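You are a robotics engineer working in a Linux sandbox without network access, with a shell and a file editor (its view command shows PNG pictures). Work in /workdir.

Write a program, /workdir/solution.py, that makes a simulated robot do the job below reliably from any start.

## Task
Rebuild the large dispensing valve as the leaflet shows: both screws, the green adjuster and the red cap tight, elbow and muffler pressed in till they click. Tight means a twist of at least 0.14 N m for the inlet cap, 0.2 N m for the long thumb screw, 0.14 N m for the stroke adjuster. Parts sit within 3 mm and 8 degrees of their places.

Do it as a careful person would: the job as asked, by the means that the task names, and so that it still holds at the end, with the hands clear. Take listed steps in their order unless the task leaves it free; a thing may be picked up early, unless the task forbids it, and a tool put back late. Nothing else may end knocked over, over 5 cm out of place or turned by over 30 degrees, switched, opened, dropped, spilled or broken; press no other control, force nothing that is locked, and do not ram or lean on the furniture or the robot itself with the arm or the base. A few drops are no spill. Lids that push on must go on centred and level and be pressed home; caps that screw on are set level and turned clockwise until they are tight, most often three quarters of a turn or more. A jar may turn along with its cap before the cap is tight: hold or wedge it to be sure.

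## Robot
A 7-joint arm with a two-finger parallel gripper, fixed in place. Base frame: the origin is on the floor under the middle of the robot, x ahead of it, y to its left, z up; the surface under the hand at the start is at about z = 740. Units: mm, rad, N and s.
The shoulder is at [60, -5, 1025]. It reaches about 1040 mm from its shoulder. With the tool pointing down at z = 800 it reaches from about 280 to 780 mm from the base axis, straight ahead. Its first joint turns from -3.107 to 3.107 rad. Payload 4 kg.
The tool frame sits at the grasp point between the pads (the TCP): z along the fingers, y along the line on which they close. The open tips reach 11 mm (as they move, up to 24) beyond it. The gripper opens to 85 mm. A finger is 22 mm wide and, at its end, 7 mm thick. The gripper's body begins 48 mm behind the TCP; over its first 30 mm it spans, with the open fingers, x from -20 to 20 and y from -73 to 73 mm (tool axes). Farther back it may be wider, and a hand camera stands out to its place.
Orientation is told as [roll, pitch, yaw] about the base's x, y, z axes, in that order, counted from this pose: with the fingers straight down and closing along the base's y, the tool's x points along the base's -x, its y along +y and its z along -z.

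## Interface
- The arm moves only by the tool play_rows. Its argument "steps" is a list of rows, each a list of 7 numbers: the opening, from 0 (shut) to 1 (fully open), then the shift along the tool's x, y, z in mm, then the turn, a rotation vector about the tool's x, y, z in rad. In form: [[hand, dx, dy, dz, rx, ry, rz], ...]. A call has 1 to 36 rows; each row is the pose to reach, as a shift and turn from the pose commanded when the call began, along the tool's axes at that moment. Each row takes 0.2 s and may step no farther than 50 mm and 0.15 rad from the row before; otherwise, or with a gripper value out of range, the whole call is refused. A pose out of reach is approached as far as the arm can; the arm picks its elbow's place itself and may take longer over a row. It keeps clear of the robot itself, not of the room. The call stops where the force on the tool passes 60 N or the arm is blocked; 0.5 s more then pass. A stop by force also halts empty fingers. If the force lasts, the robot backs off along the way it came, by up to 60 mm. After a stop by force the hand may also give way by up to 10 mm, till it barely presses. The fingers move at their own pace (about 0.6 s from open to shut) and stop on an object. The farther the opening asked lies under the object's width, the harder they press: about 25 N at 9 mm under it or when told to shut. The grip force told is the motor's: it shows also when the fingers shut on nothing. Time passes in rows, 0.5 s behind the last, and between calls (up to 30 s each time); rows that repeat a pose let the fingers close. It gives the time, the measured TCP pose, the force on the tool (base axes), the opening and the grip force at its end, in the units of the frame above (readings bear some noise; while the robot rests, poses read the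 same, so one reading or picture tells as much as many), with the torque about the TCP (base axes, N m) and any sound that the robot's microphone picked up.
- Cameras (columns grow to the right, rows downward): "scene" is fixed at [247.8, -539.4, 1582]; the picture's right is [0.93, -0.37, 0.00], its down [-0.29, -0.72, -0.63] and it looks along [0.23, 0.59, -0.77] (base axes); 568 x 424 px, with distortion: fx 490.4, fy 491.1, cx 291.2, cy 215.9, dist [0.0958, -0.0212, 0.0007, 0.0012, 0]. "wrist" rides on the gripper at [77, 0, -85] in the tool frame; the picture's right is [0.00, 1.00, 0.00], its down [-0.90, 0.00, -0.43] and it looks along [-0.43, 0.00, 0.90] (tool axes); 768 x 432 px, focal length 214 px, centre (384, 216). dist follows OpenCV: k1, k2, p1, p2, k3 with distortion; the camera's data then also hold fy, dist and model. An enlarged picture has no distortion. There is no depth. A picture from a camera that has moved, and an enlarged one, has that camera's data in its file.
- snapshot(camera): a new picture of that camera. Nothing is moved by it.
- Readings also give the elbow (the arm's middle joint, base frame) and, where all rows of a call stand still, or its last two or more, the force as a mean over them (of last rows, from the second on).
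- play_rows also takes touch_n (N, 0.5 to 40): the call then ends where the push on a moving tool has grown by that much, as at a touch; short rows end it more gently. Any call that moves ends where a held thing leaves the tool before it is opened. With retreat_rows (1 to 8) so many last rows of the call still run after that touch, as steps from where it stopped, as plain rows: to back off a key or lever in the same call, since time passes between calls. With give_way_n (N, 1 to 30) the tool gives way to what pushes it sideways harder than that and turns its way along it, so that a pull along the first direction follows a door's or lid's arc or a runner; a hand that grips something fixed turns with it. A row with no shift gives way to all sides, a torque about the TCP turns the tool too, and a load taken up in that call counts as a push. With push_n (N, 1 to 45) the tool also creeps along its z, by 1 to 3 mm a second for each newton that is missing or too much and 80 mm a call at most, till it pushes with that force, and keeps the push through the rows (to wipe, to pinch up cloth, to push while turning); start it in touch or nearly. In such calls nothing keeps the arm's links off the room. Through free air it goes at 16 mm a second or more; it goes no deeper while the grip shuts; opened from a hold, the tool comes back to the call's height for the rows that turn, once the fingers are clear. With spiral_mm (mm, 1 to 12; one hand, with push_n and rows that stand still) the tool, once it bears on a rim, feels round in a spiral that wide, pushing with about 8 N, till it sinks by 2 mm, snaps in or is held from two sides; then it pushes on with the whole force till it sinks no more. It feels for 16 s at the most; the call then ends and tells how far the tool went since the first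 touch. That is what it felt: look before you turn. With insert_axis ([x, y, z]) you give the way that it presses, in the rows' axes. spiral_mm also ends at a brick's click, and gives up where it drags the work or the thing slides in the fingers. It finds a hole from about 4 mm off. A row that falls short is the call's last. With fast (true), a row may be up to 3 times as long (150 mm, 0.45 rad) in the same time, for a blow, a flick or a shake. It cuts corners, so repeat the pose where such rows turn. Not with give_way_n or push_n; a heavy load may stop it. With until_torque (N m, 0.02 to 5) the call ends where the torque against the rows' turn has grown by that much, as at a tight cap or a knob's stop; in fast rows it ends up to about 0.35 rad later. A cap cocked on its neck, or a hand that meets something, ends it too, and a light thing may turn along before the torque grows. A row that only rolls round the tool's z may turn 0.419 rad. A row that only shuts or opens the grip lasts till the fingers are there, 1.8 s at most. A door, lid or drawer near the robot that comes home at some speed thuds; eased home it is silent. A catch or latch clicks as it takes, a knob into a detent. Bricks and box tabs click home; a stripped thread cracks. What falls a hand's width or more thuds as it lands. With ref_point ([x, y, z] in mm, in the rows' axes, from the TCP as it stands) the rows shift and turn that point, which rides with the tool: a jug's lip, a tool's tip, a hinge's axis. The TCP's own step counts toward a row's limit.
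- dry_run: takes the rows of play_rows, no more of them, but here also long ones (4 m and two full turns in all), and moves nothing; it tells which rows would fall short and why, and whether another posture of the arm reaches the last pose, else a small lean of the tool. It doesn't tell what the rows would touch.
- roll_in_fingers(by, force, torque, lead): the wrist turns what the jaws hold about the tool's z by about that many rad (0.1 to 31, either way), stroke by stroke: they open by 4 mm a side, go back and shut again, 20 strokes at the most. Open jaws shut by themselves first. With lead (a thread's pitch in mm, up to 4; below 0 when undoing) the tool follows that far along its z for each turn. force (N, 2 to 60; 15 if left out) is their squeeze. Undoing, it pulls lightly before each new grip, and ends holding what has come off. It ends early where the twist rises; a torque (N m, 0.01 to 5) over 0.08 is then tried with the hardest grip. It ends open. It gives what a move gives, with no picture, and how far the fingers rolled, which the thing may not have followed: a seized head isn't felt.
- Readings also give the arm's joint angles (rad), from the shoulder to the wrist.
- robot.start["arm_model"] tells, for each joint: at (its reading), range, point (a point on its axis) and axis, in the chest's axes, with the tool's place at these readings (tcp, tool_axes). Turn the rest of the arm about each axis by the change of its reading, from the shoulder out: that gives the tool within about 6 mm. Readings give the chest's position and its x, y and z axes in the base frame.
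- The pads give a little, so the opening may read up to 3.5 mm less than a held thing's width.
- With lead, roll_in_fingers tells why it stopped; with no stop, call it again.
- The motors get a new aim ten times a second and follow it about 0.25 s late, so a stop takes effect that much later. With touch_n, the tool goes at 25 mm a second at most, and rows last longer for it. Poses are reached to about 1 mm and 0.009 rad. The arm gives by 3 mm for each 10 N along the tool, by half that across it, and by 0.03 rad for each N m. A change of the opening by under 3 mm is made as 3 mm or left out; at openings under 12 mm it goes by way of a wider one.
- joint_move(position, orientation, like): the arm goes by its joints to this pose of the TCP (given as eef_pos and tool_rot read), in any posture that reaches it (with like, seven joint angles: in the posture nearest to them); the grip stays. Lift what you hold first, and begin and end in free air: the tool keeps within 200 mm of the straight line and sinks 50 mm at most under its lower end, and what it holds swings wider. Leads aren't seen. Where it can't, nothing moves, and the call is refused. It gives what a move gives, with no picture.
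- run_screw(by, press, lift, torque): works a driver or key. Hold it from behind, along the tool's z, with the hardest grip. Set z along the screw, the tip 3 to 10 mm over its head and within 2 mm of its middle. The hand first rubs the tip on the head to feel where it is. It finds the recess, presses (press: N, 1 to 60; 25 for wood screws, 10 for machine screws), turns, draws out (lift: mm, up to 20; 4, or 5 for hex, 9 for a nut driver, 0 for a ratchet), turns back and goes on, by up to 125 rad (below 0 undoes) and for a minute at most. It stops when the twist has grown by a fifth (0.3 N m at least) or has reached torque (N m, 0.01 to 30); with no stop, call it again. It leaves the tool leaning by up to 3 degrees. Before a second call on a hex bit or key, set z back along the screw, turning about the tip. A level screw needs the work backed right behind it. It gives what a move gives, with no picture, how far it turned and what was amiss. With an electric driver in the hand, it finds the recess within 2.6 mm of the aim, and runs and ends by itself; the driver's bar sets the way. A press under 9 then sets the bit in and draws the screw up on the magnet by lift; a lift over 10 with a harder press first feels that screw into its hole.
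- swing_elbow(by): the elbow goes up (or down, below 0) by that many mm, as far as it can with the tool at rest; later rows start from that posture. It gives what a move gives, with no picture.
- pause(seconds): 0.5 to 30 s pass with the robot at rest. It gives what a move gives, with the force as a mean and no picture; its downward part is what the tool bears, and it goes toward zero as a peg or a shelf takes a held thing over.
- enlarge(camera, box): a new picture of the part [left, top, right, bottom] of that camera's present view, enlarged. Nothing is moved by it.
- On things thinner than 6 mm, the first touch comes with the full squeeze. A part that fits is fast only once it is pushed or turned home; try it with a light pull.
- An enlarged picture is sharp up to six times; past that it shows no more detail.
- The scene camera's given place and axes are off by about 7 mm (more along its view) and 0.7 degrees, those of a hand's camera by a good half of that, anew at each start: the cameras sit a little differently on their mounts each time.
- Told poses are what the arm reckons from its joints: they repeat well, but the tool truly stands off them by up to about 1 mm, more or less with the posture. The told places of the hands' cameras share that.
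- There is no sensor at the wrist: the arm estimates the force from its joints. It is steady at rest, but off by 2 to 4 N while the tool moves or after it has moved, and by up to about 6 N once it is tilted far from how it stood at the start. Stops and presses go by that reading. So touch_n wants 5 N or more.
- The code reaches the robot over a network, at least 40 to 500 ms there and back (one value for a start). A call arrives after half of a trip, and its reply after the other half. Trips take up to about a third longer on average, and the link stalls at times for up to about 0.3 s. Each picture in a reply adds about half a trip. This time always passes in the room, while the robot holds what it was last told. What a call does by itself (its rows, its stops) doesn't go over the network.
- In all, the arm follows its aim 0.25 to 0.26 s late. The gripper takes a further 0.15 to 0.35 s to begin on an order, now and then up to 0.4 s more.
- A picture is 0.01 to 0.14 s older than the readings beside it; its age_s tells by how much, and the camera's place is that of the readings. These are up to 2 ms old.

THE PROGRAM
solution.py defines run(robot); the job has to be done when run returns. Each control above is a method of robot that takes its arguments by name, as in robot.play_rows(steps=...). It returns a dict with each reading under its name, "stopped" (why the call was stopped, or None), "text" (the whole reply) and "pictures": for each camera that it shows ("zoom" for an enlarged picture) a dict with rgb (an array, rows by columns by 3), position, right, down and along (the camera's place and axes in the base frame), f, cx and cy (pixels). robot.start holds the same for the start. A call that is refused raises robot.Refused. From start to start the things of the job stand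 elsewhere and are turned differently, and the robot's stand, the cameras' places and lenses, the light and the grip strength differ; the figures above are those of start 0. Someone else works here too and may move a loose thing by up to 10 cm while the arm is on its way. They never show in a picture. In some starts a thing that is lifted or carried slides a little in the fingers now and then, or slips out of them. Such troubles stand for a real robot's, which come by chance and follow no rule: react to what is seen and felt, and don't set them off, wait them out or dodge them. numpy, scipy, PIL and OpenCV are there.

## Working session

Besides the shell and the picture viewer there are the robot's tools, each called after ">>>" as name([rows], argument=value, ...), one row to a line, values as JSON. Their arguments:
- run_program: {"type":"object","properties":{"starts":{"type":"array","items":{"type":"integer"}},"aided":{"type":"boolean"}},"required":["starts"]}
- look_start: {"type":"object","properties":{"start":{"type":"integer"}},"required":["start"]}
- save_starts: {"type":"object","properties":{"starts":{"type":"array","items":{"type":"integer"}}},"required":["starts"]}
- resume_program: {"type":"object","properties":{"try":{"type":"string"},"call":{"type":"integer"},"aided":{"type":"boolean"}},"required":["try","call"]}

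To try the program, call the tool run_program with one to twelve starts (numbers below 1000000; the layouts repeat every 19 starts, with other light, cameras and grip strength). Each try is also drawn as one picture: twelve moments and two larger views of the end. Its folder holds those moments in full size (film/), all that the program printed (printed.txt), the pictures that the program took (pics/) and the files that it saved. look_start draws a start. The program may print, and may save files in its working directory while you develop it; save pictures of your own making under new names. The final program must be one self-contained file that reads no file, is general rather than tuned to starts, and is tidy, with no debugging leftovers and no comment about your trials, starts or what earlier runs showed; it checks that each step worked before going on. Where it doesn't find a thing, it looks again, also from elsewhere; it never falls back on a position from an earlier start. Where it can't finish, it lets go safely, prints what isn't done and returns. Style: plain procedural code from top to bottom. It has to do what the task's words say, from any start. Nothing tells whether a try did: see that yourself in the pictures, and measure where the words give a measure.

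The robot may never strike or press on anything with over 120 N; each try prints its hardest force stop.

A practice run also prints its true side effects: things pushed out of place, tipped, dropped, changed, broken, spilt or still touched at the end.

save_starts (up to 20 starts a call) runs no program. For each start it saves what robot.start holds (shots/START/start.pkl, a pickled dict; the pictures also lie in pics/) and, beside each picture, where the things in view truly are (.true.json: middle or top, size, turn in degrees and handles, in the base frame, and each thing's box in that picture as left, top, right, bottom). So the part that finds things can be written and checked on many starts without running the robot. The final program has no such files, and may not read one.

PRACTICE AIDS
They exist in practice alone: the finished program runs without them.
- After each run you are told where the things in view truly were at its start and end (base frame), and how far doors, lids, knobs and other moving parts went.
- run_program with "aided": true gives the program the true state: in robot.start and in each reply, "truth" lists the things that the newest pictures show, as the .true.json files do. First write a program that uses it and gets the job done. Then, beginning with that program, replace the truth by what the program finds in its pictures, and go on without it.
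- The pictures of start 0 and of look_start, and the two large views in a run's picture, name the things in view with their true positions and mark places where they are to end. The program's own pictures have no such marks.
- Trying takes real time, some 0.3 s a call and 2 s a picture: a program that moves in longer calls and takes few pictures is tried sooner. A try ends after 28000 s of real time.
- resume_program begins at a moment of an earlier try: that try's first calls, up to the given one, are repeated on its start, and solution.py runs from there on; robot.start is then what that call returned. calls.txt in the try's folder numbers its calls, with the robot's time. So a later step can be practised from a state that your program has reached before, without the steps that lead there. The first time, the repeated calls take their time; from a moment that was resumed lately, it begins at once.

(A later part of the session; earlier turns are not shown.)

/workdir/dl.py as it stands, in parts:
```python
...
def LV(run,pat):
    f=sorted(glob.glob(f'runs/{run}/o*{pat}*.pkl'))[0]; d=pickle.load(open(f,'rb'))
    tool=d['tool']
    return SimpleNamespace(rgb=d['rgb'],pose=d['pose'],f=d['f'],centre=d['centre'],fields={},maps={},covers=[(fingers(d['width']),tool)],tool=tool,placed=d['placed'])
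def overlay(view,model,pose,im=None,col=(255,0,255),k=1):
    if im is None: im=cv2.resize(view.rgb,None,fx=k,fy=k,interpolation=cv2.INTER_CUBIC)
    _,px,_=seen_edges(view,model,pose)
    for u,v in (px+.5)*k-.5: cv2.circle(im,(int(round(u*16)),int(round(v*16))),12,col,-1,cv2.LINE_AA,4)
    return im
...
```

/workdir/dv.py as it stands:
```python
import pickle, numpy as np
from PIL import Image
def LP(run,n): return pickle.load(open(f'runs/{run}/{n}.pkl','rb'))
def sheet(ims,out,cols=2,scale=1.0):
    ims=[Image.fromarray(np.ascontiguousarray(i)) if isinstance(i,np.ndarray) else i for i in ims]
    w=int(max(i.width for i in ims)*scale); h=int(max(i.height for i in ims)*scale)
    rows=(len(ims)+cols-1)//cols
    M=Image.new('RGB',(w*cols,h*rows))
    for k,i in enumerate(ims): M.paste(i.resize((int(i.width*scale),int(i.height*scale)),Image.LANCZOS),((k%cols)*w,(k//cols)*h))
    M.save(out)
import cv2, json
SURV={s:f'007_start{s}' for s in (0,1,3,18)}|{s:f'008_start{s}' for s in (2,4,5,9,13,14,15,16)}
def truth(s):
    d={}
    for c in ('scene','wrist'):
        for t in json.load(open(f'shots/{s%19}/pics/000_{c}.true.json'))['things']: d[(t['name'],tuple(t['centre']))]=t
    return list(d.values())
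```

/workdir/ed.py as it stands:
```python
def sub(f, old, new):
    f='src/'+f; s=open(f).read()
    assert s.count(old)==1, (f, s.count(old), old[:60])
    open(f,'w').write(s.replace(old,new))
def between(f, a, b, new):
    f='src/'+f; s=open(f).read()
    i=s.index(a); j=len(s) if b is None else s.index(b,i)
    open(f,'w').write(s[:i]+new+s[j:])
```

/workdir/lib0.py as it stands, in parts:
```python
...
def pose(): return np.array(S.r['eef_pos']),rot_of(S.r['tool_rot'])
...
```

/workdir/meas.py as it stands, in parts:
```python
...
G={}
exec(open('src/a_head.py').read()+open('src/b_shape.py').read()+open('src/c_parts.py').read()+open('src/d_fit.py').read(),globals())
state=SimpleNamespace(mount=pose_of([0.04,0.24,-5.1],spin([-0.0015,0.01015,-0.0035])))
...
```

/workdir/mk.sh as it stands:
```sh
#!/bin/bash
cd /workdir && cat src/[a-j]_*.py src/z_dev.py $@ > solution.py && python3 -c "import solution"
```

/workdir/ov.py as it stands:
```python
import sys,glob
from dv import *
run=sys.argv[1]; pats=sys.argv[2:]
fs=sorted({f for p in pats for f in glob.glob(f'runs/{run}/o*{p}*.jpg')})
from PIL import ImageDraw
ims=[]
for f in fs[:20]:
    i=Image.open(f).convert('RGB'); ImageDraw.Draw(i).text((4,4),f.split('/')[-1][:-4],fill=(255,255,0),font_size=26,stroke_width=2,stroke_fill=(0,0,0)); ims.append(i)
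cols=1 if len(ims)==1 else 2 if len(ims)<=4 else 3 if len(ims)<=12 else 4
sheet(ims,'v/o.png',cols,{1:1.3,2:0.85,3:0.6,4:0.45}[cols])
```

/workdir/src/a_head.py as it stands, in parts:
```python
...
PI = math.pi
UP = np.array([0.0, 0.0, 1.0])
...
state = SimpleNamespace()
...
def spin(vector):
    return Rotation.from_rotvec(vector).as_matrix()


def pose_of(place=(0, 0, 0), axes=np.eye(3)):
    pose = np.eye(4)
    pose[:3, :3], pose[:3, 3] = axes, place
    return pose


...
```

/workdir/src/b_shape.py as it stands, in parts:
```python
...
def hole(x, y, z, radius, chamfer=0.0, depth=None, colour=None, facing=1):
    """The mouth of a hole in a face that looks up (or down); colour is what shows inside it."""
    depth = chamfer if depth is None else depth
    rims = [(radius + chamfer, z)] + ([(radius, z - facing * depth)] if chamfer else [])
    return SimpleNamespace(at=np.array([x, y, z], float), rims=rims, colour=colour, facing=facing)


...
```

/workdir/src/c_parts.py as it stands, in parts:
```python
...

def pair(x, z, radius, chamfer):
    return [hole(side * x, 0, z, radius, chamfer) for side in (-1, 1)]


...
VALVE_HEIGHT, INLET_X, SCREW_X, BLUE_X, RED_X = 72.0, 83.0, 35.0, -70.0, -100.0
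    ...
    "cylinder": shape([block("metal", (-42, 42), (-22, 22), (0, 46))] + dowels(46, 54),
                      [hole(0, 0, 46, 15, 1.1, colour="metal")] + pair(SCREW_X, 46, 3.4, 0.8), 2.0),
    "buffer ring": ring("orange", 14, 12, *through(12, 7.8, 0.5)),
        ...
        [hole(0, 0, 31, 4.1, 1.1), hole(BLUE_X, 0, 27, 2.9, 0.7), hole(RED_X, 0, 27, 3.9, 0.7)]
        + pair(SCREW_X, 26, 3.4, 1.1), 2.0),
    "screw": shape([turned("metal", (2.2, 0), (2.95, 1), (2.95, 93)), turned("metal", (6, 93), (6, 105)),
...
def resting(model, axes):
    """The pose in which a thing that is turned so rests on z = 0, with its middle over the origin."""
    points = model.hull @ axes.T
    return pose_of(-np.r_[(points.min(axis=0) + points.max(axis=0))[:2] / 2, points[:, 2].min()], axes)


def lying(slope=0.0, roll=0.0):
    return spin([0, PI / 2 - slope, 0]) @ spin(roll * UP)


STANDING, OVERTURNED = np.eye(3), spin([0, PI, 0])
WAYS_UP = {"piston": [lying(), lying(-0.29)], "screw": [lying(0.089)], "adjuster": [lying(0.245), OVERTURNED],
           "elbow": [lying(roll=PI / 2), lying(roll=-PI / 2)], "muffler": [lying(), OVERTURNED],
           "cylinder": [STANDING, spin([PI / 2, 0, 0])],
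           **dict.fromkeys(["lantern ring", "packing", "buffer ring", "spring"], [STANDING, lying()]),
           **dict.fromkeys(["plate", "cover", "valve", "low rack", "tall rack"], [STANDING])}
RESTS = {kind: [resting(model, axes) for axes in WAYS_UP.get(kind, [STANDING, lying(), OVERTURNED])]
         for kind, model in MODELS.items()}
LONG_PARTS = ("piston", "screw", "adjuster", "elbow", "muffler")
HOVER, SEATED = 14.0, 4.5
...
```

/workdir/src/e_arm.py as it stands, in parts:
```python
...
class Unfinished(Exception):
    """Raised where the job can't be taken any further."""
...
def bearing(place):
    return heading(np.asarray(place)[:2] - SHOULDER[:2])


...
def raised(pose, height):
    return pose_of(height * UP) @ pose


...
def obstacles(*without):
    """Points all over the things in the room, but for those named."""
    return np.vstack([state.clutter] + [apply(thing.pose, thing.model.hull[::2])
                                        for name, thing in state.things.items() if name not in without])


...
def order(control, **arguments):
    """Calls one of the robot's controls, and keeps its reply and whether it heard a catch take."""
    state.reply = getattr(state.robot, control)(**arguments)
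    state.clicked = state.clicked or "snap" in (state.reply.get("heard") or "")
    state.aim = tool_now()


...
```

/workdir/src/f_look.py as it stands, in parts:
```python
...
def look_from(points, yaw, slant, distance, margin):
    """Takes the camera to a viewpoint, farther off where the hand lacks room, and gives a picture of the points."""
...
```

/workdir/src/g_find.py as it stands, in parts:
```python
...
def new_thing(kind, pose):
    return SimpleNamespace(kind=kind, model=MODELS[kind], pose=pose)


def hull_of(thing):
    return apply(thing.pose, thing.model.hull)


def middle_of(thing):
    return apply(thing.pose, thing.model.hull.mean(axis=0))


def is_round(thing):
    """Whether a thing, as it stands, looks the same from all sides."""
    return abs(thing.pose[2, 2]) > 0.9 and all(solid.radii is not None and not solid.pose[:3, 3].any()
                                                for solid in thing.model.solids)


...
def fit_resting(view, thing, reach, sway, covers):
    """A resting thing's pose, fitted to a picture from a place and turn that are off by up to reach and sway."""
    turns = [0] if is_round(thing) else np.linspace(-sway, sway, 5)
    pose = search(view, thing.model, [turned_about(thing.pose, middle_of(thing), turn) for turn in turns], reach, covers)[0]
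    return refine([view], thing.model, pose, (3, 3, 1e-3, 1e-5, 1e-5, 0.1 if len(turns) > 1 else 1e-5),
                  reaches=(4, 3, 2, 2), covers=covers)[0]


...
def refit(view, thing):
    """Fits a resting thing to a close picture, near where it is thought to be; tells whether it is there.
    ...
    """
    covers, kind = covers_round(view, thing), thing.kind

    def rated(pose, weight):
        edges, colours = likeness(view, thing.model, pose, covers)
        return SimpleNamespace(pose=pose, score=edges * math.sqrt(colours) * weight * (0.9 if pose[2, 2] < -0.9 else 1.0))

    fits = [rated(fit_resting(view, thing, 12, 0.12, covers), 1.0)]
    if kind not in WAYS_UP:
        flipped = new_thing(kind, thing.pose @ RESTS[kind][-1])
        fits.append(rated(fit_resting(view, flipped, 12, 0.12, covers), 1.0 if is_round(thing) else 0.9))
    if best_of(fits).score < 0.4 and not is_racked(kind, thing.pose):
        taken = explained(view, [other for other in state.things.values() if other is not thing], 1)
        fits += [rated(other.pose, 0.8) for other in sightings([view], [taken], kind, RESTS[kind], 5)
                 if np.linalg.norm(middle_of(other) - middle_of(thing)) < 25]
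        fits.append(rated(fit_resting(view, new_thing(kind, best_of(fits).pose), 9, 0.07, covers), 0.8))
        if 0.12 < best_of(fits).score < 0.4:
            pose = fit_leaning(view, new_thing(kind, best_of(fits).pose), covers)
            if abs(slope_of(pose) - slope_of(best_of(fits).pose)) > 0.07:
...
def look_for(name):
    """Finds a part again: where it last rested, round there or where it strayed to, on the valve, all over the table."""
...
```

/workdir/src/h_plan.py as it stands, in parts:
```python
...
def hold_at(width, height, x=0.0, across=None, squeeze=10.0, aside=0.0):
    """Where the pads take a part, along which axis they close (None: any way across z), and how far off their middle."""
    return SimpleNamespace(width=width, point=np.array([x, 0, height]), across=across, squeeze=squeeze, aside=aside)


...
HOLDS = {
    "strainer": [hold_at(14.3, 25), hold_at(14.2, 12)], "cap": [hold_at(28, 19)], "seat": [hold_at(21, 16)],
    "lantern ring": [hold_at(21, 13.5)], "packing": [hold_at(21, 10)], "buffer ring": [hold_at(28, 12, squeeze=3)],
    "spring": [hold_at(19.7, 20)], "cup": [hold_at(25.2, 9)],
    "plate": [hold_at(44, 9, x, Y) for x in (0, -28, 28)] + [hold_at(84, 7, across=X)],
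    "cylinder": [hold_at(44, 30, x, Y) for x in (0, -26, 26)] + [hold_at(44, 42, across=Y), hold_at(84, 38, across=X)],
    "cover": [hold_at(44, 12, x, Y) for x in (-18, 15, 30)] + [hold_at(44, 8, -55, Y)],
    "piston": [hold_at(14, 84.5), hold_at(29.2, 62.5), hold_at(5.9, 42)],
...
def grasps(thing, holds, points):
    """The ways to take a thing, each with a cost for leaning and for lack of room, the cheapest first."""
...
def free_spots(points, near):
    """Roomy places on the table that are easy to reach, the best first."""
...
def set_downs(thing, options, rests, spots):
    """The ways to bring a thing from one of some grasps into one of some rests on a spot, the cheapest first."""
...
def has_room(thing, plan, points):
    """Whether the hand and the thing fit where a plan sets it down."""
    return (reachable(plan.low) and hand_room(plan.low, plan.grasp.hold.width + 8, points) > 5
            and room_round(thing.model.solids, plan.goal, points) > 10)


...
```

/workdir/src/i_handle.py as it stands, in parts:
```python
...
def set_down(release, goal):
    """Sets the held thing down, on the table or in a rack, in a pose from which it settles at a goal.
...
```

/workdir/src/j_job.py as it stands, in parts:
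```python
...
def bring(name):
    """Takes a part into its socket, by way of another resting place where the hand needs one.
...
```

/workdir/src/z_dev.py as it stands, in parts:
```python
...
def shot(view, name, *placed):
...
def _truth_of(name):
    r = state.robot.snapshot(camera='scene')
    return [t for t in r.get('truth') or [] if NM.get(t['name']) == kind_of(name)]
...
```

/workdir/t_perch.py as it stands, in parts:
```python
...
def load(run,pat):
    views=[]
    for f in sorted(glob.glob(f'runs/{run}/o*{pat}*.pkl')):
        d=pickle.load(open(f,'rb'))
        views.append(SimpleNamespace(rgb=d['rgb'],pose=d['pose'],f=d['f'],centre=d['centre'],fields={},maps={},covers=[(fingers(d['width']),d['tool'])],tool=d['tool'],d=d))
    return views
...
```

```bash
cd /workdir; grep "^\[" runs/034_start215/log.txt | sed -n '/plan cylinder/,$p' | cut -c1-270 | head -70; ls runs/034_start215/*cylinder*.jpg
```

```text
[ 470] plan cylinder pick 44 -3.65 0.00 54 put plate [467.54, 79.69, 870.23] -4.71 0.00
[ 475] refit cylinder [0.6] moved [-1.35, 0.53, 0.0] up 1.00
[ 481] closed cylinder 0.00 off [-0.77, 0.5, 0.56] [-1.0, 2.4, -1.0]
[ 482] lifted [0.9, 1.0, -5.3]
[ 484] travel cut stopped in row 4: the held thing left the tool; the commanded pose is now the measured one (173.2111479911728, 0.87918576164332) [0.17, 0.48, 0.55, 1.82, -0.31, 0.92, -0.17] <[467.54, 80.6, 894.79] [2.2215, -2.2214, 0.0]> time_s: 483.8
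[ 484] LOST cylinder 33.60 stopped in row 4: the held thing left the tool; the commanded pose is now the measured one None
[ 487] on table cylinder [([477.0, -90.0, 762.0], 0.27), ([479.0, -85.0, 762.0], 0.24), ([492.0, -91.0, 762.0], 0.16), ([490.0, -96.0, 762.0], 0.14)]
[ 492] refit cylinder [0.2, 0.16, 0.15, 0.11, 0.09, 0.22, 0.39] moved [2.77, 4.33, 13.64] up -0.32
[ 492] found again cylinder <[489.72, -62.1, 775.64] [1.8593, -0.4099, -0.2888]> 0.27
[ 492] plan cylinder pick 84 -2.00 0.00 85.30 put None [423.72, -148.36, 768.97] -3.53 -0.03
[ 501] refit cylinder [0.71] moved [0.25, -0.27, 0.0] up -0.32
[ 510] closed cylinder 0.00 off [0.26, 0.87, 0.12] [-0.5, 0.0, -0.2]
[ 512] lifted [-0.3, 1.9, -4.7]
[ 518] set down [0.35, 0.7, 0.84] [1.8, 1.1, -2.7]
[ 522] plan cylinder pick 84 -3.53 0.00 85.30 put None [435.74, -144.86, 767.59] -4.31 0.00
[ 524] refit cylinder [0.64] moved [1.32, -0.1, 0.0] up -0.00
[ 532] closed cylinder 0.00 off [0.47, 0.26, 0.01] [1.3, 2.5, -1.3]
[ 533] lifted [1.2, 1.3, -6.6]
[ 534] travel cut stopped in row 4: the held thing left the tool; the commanded pose is now the measured one (44.80032016586304, 0.48510314214520467) [0.04, 0.57, 0.59, 1.98, -0.46, 0.74, 0.15] <[435.87, -145.17, 787.6] [-2.6168, 1.7383, 0.0]> time_s: 534.4
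[ 534] LOST cylinder 74.40 stopped in row 4: the held thing left the tool; the commanded pose is now the measured one None
[ 538] refit cylinder [0.085, 0.181, 0.07, 0.181, 0.17] moved [10.9, 10.1, -0.0] up -0.00
[ 538] found again cylinder <[477.22, -155.19, 762.0] [0.9936, -1.4964, -1.4964]> 0.27
[ 538] plan cylinder pick 84 -3.54 0.00 85.30 put None [435.74, -144.86, 767.59] -4.31 -0.00
[ 544] refit cylinder [0.14, 0.05, 0.05, 0.21] moved [-10.68, 6.08, 14.66] up -0.32
[ 556] closed cylinder 0.00 off [0.41, -0.05, -0.24] [-0.4, 0.6, 0.1]
[ 557] lifted [-0.6, 2.7, -6.1]
[ 558] travel cut stopped in row 4: the held thing left the tool; the commanded pose is now the measured one (45.71287911906244, 0.530248346747471) [0.01, 0.62, 0.58, 1.87, -0.45, 0.9, 0.13] <[436.54, -146.77, 786.96] [-2.4466, 1.6252, 0.3973]> time_s: 558.4
[ 558] LOST cylinder 74.40 stopped in row 4: the held thing left the tool; the commanded pose is now the measured one None
[ 562] refit cylinder [0.07, 0.058] moved [-4.23, 11.36, 0.0] up -0.32
[ 566] on table cylinder []
[ 573] on table cylinder []
[ 582] on table cylinder [([408.0, -100.0, 762.0], 0.27), ([402.0, -96.0, 762.0], 0.22)]
[ 589] refit cylinder [0.045, 0.072, 0.066] moved [-2.76, 3.44, 0.0] up -0.00
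[ 594] refit cylinder [0.21, 0.08, 0.05, 0.19, 0.17] moved [-9.69, 5.47, -0.0] up 0.00
[ 594] found again cylinder <[416.7, -100.57, 762.0] [0.9919, -1.4984, -1.4984]> 0.22
[ 594] NO PLAN cylinder
[ 594] ASIDE cover 44 -3.21 -0.35 51 [453.01, -200.96, 766.57]
[ 604] refit cover [0.32, 0.53, 0.07, 0.08, 0.53] moved [-5.52, 3.93, 0.0] up 1.00
[ 614] closed cover 0.00 off [0.35, 0.1, 0.43] [0.5, -0.1, 1.1]
[ 616] lifted [1.2, -1.0, -5.4]
[ 625] set down [0.24, -0.11, 0.5] [2.0, -0.2, -2.9]
[ 634] refit cylinder [0.23, 0.17, 0.07, 0.03, 0.19, 0.29] moved [6.87, -2.18, 0.25] up 0.16
[ 634] found again cylinder <[423.56, -102.75, 762.25] [0.8838, -1.366, -1.5864]> 0.22
[ 634] plan cylinder pick 84 -3.55 0.00 85.30 put None [382.88, -68.48, 767.52] 1.33 0.16
[ 642] refit cylinder [0.093, 0.077, 0.048, 0.134, 0.119] moved [-3.87, -2.08, 0.0] up 0.16
[ 649] on table cylinder []
[ 656] on table cylinder []
[ 665] on table cylinder [([413.0, -91.0, 762.0], 0.25), ([419.0, -93.0, 762.0], 0.2), ([409.0, -99.0, 762.0], 0.17), ([415.0, -101.0, 762.0], 0.12)]
[ 672] refit cylinder [0.21, 0.14, 0.07, 0.07, 0.16, 0.18] moved [-3.3, -6.46, -0.0] up -0.00
[ 672] found again cylinder <[433.28, -107.45, 762.0] [0.9872, -1.5037, -1.5037]> 0.25
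[ 672] plan cylinder pick 84 -3.55 0.00 85.30 put None [382.67, -69.33, 767.59] 1.33 -0.00
[ 681] refit cylinder [0.189, 0.057, 0.154, 0.156] moved [0.43, 0.93, -0.0] up -0.00
[ 691] closed cylinder 0.00 off [-0.08, 0.04, 0.31] [-0.5, 0.3, -0.5]
[ 693] lifted [-0.1, 0.7, -6.8]
[ 699] set down [0.11, -0.45, 0.6] [1.4, -0.4, -2.9]
[ 703] plan cylinder pick 84 -1.82 -0.35 85.30 put None [697.66, -266.34, 785.91] -4.32 0.94
[ 710] refit cylinder [0.045, 0.063, 0.068, 0.037, 0.071] moved [-6.96, 22.63, -0.0] up 0.00
[ 718] on table cylinder [([387.0, -90.0, 762.0], 0.21), ([365.0, -74.0, 762.0], 0.16), ([380.0, -78.0, 762.0], 0.15), ([378.0, -84.0, 762.0], 0.14)]
[ 721] refit cylinder [0.23, 0.19, 0.19, 0.07, 0.12, 0.19, 0.16] moved [-11.3, 2.63, 0.0] up 0.00
[ 721] found again cylinder <[381.94, -62.23, 762.0] [1.5622, -0.1926, -0.1926]> 0.21
[ 721] plan cylinder pick 84 1.33 -0.65 85.30 put None [441.36, -57.06, 787.09] -1.74 0.64
[ 729] refit cylinder [0.107, 0.085] moved [-0.05, -0.78, 0.0] up 0.00
[ 737] on table cylinder [([380.0, -78.0, 762.0], 0.17), ([378.0, -84.0, 762.0], 0.17), ([386.0, -86.0, 762.0], 0.12)]
[ 744] on table cylinder [([383.0, -240.0, 766.0], np.float64(0.13))]
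[ 750] refit cylinder [0.024, 0.029] moved [6.03, -4.8, -0.0] up 1.00
[ 757] on table cylinder [([397.0, -108.0, 762.0], 0.13)]
[ 764] refit cylinder [0.146, 0.045, 0.131, 0.122] moved [10.31, -4.59, 0.0] up 0.00
[ 788] perched cylinder [([-39.0, 74.0, -43.0], np.float64(0.01), np.float64(0.07)), ([-1.0, -60.0, -43.0], np.float64(-0.0), np.float64(0.04)), ([-41.0, 72.0, -39.0], np.float64(1.0), np.float64(0.04)), ([18.0, 38.0, 38.0], np.float64(1.0), np.float64(0.03))]
[ 879] screw in rack 0.33 [-0.49, -62.42, 4.0]
[ 879] screw in rack 0.04 [-2.23, -0.8, 4.0]
runs/034_start215/o029_refit_cylinder.jpg
runs/034_start215/o030_look_for_cylinder.jpg
runs/034_start215/o031_refit_cylinder.jpg
runs/034_start215/o032_refit_cylinder.jpg
runs/034_start215/o033_refit_cylinder.jpg
runs/034_start215/o034_refit_cylinder.jpg
runs/034_start215/o035_refit_cylinder.jpg
runs/034_start215/o036_refit_cylinder.jpg
runs/034_start215/o037_look_for_cylinder.jpg
runs/034_start215/o038_look_for_cylinder.jpg
runs/034_start215/o039_look_for_cylinder.jpg
runs/034_start215/o040_refit_cylinder.jpg
runs/034_start215/o041_refit_cylinder.jpg
runs/034_start215/o043_refit_cylinder.jpg
runs/034_start215/o044_refit_cylinder.jpg
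runs/034_start215/o045_look_for_cylinder.jpg
runs/034_start215/o046_look_for_cylinder.jpg
runs/034_start215/o047_look_for_cylinder.jpg
runs/034_start215/o048_refit_cylinder.jpg
runs/034_start215/o049_refit_cylinder.jpg
runs/034_start215/o050_refit_cylinder.jpg
runs/034_start215/o051_look_for_cylinder.jpg
runs/034_start215/o052_refit_cylinder.jpg
runs/034_start215/o053_refit_cylinder.jpg
runs/034_start215/o054_look_for_cylinder.jpg
runs/034_start215/o055_look_for_cylinder.jpg
runs/034_start215/o056_refit_cylinder.jpg
runs/034_start215/o057_look_for_cylinder.jpg
runs/034_start215/o058_refit_cylinder.jpg
runs/034_start215/o059_valve_cylinder.jpg
runs/034_start215/o060_valve_cylinder.jpg
runs/034_start215/o061_valve_cylinder.jpg
runs/034_start215/o062_valve_cylinder.jpg
```

```bash
cd /workdir && python3 ov.py 034_start215 029_ 030_ 031_ 032_ 033_ 034_ 035_ 036_ 041_ 044_ 049_ 050_
```

```text
(no output)
```

View /workdir/v/o.png

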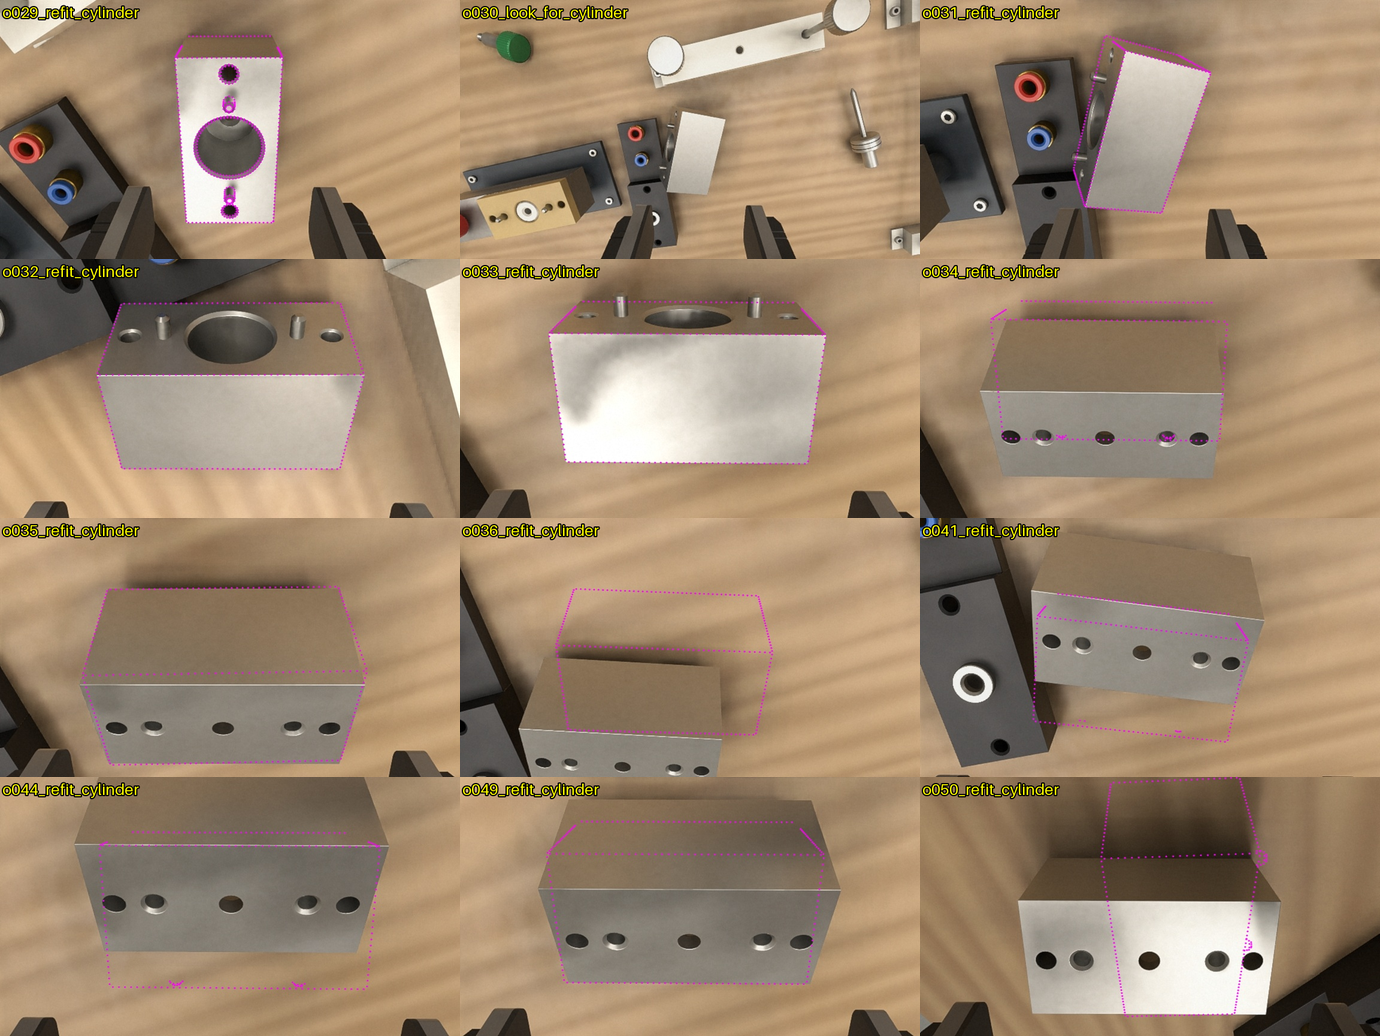

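```bash
cd /workdir && cat > e1.py <<'E'
from ed import *
sub('c_parts.py','''def pair(x, z, radius, chamfer):
    return [hole(side * x, 0, z, radius, chamfer) for side in (-1, 1)]
''','''def pair(x, z, radius, chamfer, facing=1):
    return [hole(side * x, 0, z, radius, chamfer, facing=facing) for side in (-1, 1)]


def underside(radius):
    return [hole(0, 0, 0, radius, facing=-1)] + pair(23, 0, 2.8, 0.9, -1) + pair(SCREW_X, 0, 3.4, 0, -1)
''')
sub('c_parts.py','''colour="metal")] + pair(SCREW_X, 46, 3.4, 0.8), 2.0),''','''colour="metal")] + pair(SCREW_X, 46, 3.4, 0.8) + underside(3.3), 2.0),''')
sub('c_parts.py','''        + pair(SCREW_X, 26, 3.4, 1.1), 2.0),''','''        + pair(SCREW_X, 26, 3.4, 1.1) + underside(14), 2.0),''')
sub('c_parts.py','''           "cylinder": [STANDING, spin([PI / 2, 0, 0])],
''','''           "cylinder": [STANDING, rolled(PI / 2), lying(), rolled(PI - 0.37)],
           "cover": [STANDING, rolled(PI / 2), rolled(-PI / 2), lying(), OVERTURNED],
''')
sub('c_parts.py','["plate", "cover", "valve", "low rack", "tall rack"]','["plate", "valve", "low rack", "tall rack"]')
sub('c_parts.py','''STANDING, OVERTURNED =''','''def rolled(angle):
    return spin([angle, 0, 0])


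STANDING, OVERTURNED =''')
sub('c_parts.py','LONG_PARTS = (','''# These look nearly the same end for end, over these lengths.
TWO_ENDED = {"strainer": 28, "cap": 30, "seat": 18, "cup": 11, "cylinder": 46}
LONG_PARTS = (''')
sub('g_find.py','''    if kind not in WAYS_UP:
        flipped = new_thing(kind, thing.pose @ RESTS[kind][-1])
        fits.append(rated(fit_resting(view, flipped, 12, 0.12, covers), 1.0 if is_round(thing) else 0.9))''','''    if kind in TWO_ENDED:
        flipped = new_thing(kind, thing.pose @ pose_of(TWO_ENDED[kind] * UP, OVERTURNED))
        fits.append(rated(fit_resting(view, flipped, 12, 0.12, covers), 1.0 if is_round(thing) or kind == "cylinder" else 0.9))''')
sub('h_plan.py','[hold_at(44, 42, across=Y), hold_at(84, 38, across=X)],','[hold_at(44, 42, across=Y)] + [hold_at(84, z, across=X) for z in (23, 38)],')
sub('h_plan.py','+ [hold_at(44, 8, -55, Y)],','+ [hold_at(44, 8, -55, Y), hold_at(26, 13, -25, UP)],')
E
PYTHONPATH=. python3 e1.py && ./mk.sh && cat > t_cy.py <<'E'
from dl import *
import sys
run=sys.argv[1]; ims=[]
def note(*a): print(*[np.round(x,2) if isinstance(x,(np.ndarray,float)) else x for x in a])
for pat in sys.argv[2:]:
    f=sorted(glob.glob(f'runs/{run}/o{pat}*.pkl'))[0]; d=pickle.load(open(f,'rb'))
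    v=LV(run,pat); state.wood=d['wood']; kind=f.split('_',3)[-1][:-4].replace('_',' ')
    state.things={k:new_thing(*t) for k,t in d['things'].items() if k!=kind}; state.doubted=[]
    t=new_thing(kind,d['placed'][0]); print(pat,end=' '); refit(v,t)
    ims.append(Image.fromarray(overlay(v,t.model,t.pose)))
sheet(ims,'v/o.png',3,0.6)
E
python3 t_cy.py 034_start215 029 031 032 033 034 035 036 041 044 049 050 052
```

```text
029 031 032 033 034 035 036 041 044 049 050 052 
```

View /workdir/v/o.png

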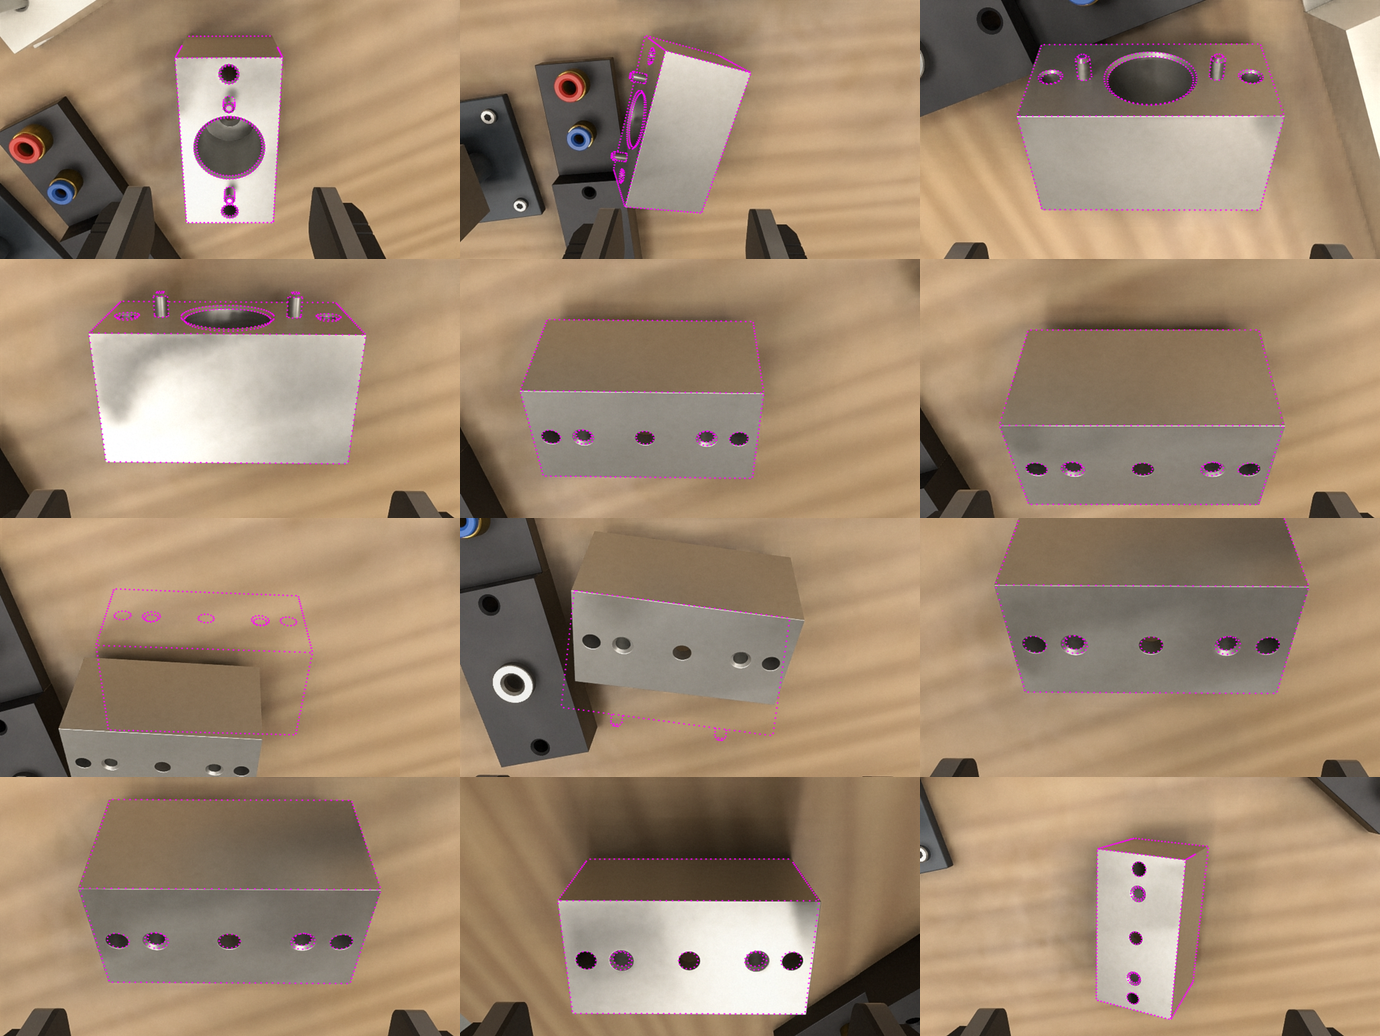

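```bash
cd /workdir && cat > z_flip.py <<'E'

FAST = True
class _Done(Exception): pass
_pick, _install2, _righting = pick, install, [False]
def pick(name, grasp):
    if _righting[0] and state.things[name].pose[2, 2] > 0.9: raise _Done()
    return _pick(name, grasp)
def _turn_to(name, axes, height=0.0):
    for _ in range(3):
        thing, points = state.things[name], obstacles(name)
        plans = set_downs(thing, grasps(thing, HOLDS[thing.kind], points), [resting(thing.model, axes)], free_spots(points, thing.pose[:3, 3]))
        plan = next((p for p in plans if has_room(thing, p, points)), None)
        if plan is None:
            note('SKIP no way to turn', name, pose_of(axes=axes)); return False
        if _pick(name, plan.grasp) and set_down(raised(plan.release, height), plan.goal): return True
        look_for(name)
    return False
def _try(name, seq, height=0.0, last=False):
    for k, axes in enumerate(seq):
        if not _turn_to(name, axes, height if k == len(seq) - 1 else 0.0): break
    thing = state.things[name]
    order('pause', seconds=1)
    note('SKIP flipped', name, [(t['centre'], t['tilt'], t['yaw']) for t in _truth_of(name)])
    shot(look_from(hull_of(thing), bearing(thing.pose[:3, 3]) + PI, 0.3, 220, 25), 'flip ' + name, (thing.model, thing.pose))
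    state.strayed_to, state.failed = middle_of(thing) + [30, 30, 0], []
    t0 = state.reply['time_s']
    _righting[0] = True
    try:
        if not look_for(name): raise Unfinished('not found')
        bring(name)
    except _Done:
        note('SKIP righted', name, state.reply['time_s'] - t0, [(t['centre'], t['tilt'], t['yaw']) for t in _truth_of(name)])
    _righting[0] = False
def install(name):
    if name not in ('plate', 'cylinder', 'cover'): return
    if name == 'plate' and PLATE:
        _try(name, [rolled(PI / 2), rolled(PI)])
    if name == 'cylinder':
        _try(name, [rolled(PI / 2), rolled(PI - 0.37)])
        _try(name, [lying()])
    if name == 'cover':
        _try(name, [lying(), OVERTURNED])
        _try(name, [lying(), rolled(PI / 2)])
        _try(name, [lying(), rolled(-PI / 2)])
        _try(name, [lying(), OVERTURNED @ rolled(0.28)], 25)
    _install2(name)
PLATE = True
def move_aside(name, _m=move_aside):
    return _m(name) if name in ('plate', 'cylinder', 'cover') or not _righting[0] is False else True
def summary(): print('\n'.join(l for l in _log if 'travel cut' not in l))
E
./mk.sh z_flip.py
```

```text
(no output)
```

>>> run_program(starts=[230,234], aided=true)

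```text
start 230: the program ran to its end; ended at 359 s after 185 calls; force stops 0; side effects: none; picture: runs/035_start230/film.png
truly, at the start (base frame, mm): carbide seat middle [688.0, 340.0, 749.0], turned -142.0 degrees; lantern ring middle [424.0, 248.0, 747.0], turned 7.0 degrees; stem packing middle [497.0, 283.0, 746.0], turned -69.0 degrees; isolator plate middle [357.0, 81.0, 746.0], turned 174.0 degrees; air cylinder middle [517.0, -289.0, 767.0], turned 162.0 degrees; buffer ring middle [612.0, 21.0, 746.0], turned -176.0 degrees; closing spring middle [447.0, 59.0, 753.0], turned 74.0 degrees; spring cup middle [397.0, 201.0, 745.0], turned 2.0 degrees; cylinder cover middle [432.0, -179.0, 755.0], turned 150.0 degrees; inlet strainer middle [415.0, 298.0, 754.0], turned -141.0 degrees; needle piston middle [623.0, 92.0, 754.0], turned 128.0 degrees; inlet cap middle [615.0, -77.0, 755.0], turned -146.0 degrees; long thumb screw middle [618.0, -188.0, 803.0], turned -90.0 degrees; long thumb screw middle [618.0, -312.0, 803.0], turned -90.0 degrees; stroke adjuster middle [493.0, 153.0, 751.0], turned -162.0 degrees; air elbow middle [399.0, 141.0, 746.0], turned -27.0 degrees
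truly, at the end (base frame, mm): carbide seat middle [688.0, 340.0, 749.0], turned -142.0 degrees; lantern ring middle [424.0, 248.0, 747.0], turned 7.0 degrees; stem packing middle [497.0, 283.0, 746.0], turned -69.0 degrees; isolator plate middle [518.0, -20.0, 818.0], turned 90.0 degrees; air cylinder middle [518.0, -20.0, 851.0], turned -90.0 degrees; buffer ring middle [612.0, 21.0, 746.0], turned -176.0 degrees; closing spring middle [447.0, 59.0, 753.0], turned 74.0 degrees; spring cup middle [397.0, 201.0, 745.0], turned 2.0 degrees; cylinder cover middle [518.0, -55.0, 886.0], turned -90.0 degrees; inlet strainer middle [415.0, 298.0, 754.0], turned -141.0 degrees; needle piston middle [623.0, 92.0, 754.0], turned 128.0 degrees; inlet cap middle [615.0, -77.0, 755.0], turned -146.0 degrees; long thumb screw middle [618.0, -188.0, 803.0], turned -90.0 degrees; long thumb screw middle [618.0, -312.0, 803.0], turned -90.0 degrees; stroke adjuster middle [493.0, 153.0, 751.0], turned -162.0 degrees; air elbow middle [399.0, 141.0, 746.0], turned -27.0 degrees
[ 116] stock {'piston': 0.28} missing []
[ 116] SKIP no way to turn plate <[0.0, 0.0, 0.0] [1.5708, 0.0, 0.0]>
[ 141] SKIP flipped plate [([357.0, 81.0, 746.0], 0, 174.0)]
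[ 151] SKIP righted plate 5.30 [([357.0, 81.0, 746.0], 0, 174.0)]
[ 206] SKIP no way to turn cylinder <[0.0, 0.0, 0.0] [2.7716, 0.0, 0.0]>
[ 208] SKIP flipped cylinder [([351.0, -291.0, 762.0], 90, 45.0)]
[ 240] SKIP righted cylinder 29.40 [([350.0, -291.0, 767.0], 0, -45.0)]
[ 240] SKIP no way to turn cylinder <[0.0, 0.0, 0.0] [0.0, 1.5708, 0.0]>
[ 243] SKIP flipped cylinder [([350.0, -291.0, 767.0], 0, -45.0)]
[ 253] SKIP righted cylinder 6.10 [([350.0, -291.0, 767.0], 0, -45.0)]
[ 275] SKIP no way to turn cover <[0.0, 0.0, 0.0] [0.0, 1.5708, 0.0]>
[ 278] SKIP flipped cover [([432.0, -179.0, 755.0], 0, 150.0)]
[ 288] SKIP righted cover 6.40 [([432.0, -179.0, 755.0], 0, 150.0)]
[ 288] SKIP no way to turn cover <[0.0, 0.0, 0.0] [0.0, 1.5708, 0.0]>
[ 291] SKIP flipped cover [([432.0, -179.0, 755.0], 0, 150.0)]
[ 299] SKIP righted cover 6.50 [([432.0, -179.0, 755.0], 0, 150.0)]
[ 299] SKIP no way to turn cover <[0.0, 0.0, 0.0] [0.0, 1.5708, 0.0]>
[ 302] SKIP flipped cover [([432.0, -179.0, 755.0], 0, 150.0)]
[ 311] SKIP righted cover 7.40 [([432.0, -179.0, 755.0], 0, 150.0)]
[ 311] SKIP no way to turn cover <[0.0, 0.0, 0.0] [0.0, 1.5708, 0.0]>
[ 314] SKIP flipped cover [([432.0, -179.0, 755.0], 0, 150.0)]
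[ 322] SKIP righted cover 6.70 [([432.0, -179.0, 755.0], 0, 150.0)]

start 234: the program ran to its end; ended at 308 s after 171 calls; force stops 0; side effects: none; picture: runs/035_start234/film.png
truly, at the start (base frame, mm): carbide seat middle [591.0, 189.0, 749.0], turned 87.0 degrees; lantern ring middle [672.0, 366.0, 747.0], turned -95.0 degrees; stem packing middle [391.0, 354.0, 746.0], turned -69.0 degrees; isolator plate middle [311.0, 77.0, 746.0], turned 34.0 degrees; air cylinder middle [472.0, -128.0, 767.0], turned 151.0 degrees; buffer ring middle [498.0, 332.0, 746.0], turned 54.0 degrees; closing spring middle [414.0, 271.0, 753.0], turned -175.0 degrees; spring cup middle [265.0, 258.0, 745.0], turned 112.0 degrees; cylinder cover middle [450.0, -26.0, 755.0], turned -4.0 degrees; inlet strainer middle [509.0, 229.0, 754.0], turned -150.0 degrees; needle piston middle [461.0, -274.0, 754.0], turned -79.0 degrees; inlet cap middle [462.0, 248.0, 755.0], turned 167.0 degrees; long thumb screw middle [568.0, -88.0, 803.0], turned -90.0 degrees; long thumb screw middle [568.0, -212.0, 803.0], turned -90.0 degrees; stroke adjuster middle [632.0, 89.0, 751.0], turned 62.0 degrees; air elbow middle [332.0, 424.0, 746.0], turned -50.0 degrees
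truly, at the end (base frame, mm): carbide seat middle [591.0, 189.0, 749.0], turned 87.0 degrees; lantern ring middle [672.0, 366.0, 747.0], turned -95.0 degrees; stem packing middle [391.0, 354.0, 746.0], turned -69.0 degrees; isolator plate middle [468.0, 80.0, 818.0], turned -90.0 degrees; air cylinder middle [468.0, 80.0, 851.0], turned 90.0 degrees; buffer ring middle [498.0, 332.0, 746.0], turned 54.0 degrees; closing spring middle [414.0, 271.0, 753.0], turned -175.0 degrees; spring cup middle [265.0, 258.0, 745.0], turned 112.0 degrees; cylinder cover middle [468.0, 45.0, 886.0], turned -90.0 degrees; inlet strainer middle [509.0, 229.0, 754.0], turned -150.0 degrees; needle piston middle [461.0, -274.0, 754.0], turned -79.0 degrees; inlet cap middle [462.0, 248.0, 755.0], turned 167.0 degrees; long thumb screw middle [568.0, -88.0, 803.0], turned -90.0 degrees; long thumb screw middle [568.0, -212.0, 803.0], turned -90.0 degrees; stroke adjuster middle [632.0, 89.0, 751.0], turned 62.0 degrees; air elbow middle [332.0, 424.0, 746.0], turned -50.0 degrees
[ 108] stock {'elbow': 0.3, 'piston': 0.24} missing []
[ 108] SKIP no way to turn plate <[0.0, 0.0, 0.0] [1.5708, 0.0, 0.0]>
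[ 125] SKIP flipped plate [([311.0, 77.0, 746.0], 0, 34.0)]
[ 133] SKIP righted plate 4.40 [([311.0, 77.0, 746.0], 0, 34.0)]
[ 157] SKIP no way to turn cylinder <[0.0, 0.0, 0.0] [1.5708, 0.0, 0.0]>
[ 161] SKIP flipped cylinder [([472.0, -128.0, 767.0], 0, 151.0)]
[ 171] SKIP righted cylinder 6.00 [([472.0, -128.0, 767.0], 0, 151.0)]
[ 171] SKIP no way to turn cylinder <[0.0, 0.0, 0.0] [0.0, 1.5708, 0.0]>
[ 176] SKIP flipped cylinder [([472.0, -128.0, 767.0], 0, 151.0)]
[ 183] SKIP righted cylinder 5.70 [([472.0, -128.0, 767.0], 0, 151.0)]
[ 206] SKIP no way to turn cover <[0.0, 0.0, 0.0] [0.0, 1.5708, 0.0]>
[ 209] SKIP flipped cover [([450.0, -26.0, 755.0], 0, -4.0)]
[ 219] SKIP righted cover 6.50 [([450.0, -26.0, 755.0], 0, -4.0)]
[ 219] SKIP no way to turn cover <[0.0, 0.0, 0.0] [0.0, 1.5708, 0.0]>
[ 225] SKIP flipped cover [([450.0, -26.0, 755.0], 0, -4.0)]
[ 233] SKIP righted cover 7.30 [([450.0, -26.0, 755.0], 0, -4.0)]
[ 233] SKIP no way to turn cover <[0.0, 0.0, 0.0] [0.0, 1.5708, 0.0]>
[ 238] SKIP flipped cover [([450.0, -26.0, 755.0], 0, -4.0)]
[ 246] SKIP righted cover 7.10 [([450.0, -26.0, 755.0], 0, -4.0)]
[ 246] SKIP no way to turn cover <[0.0, 0.0, 0.0] [0.0, 1.5708, 0.0]>
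[ 252] SKIP flipped cover [([450.0, -26.0, 755.0], 0, -4.0)]
[ 260] SKIP righted cover 7.60 [([450.0, -26.0, 755.0], 0, -4.0)]
```

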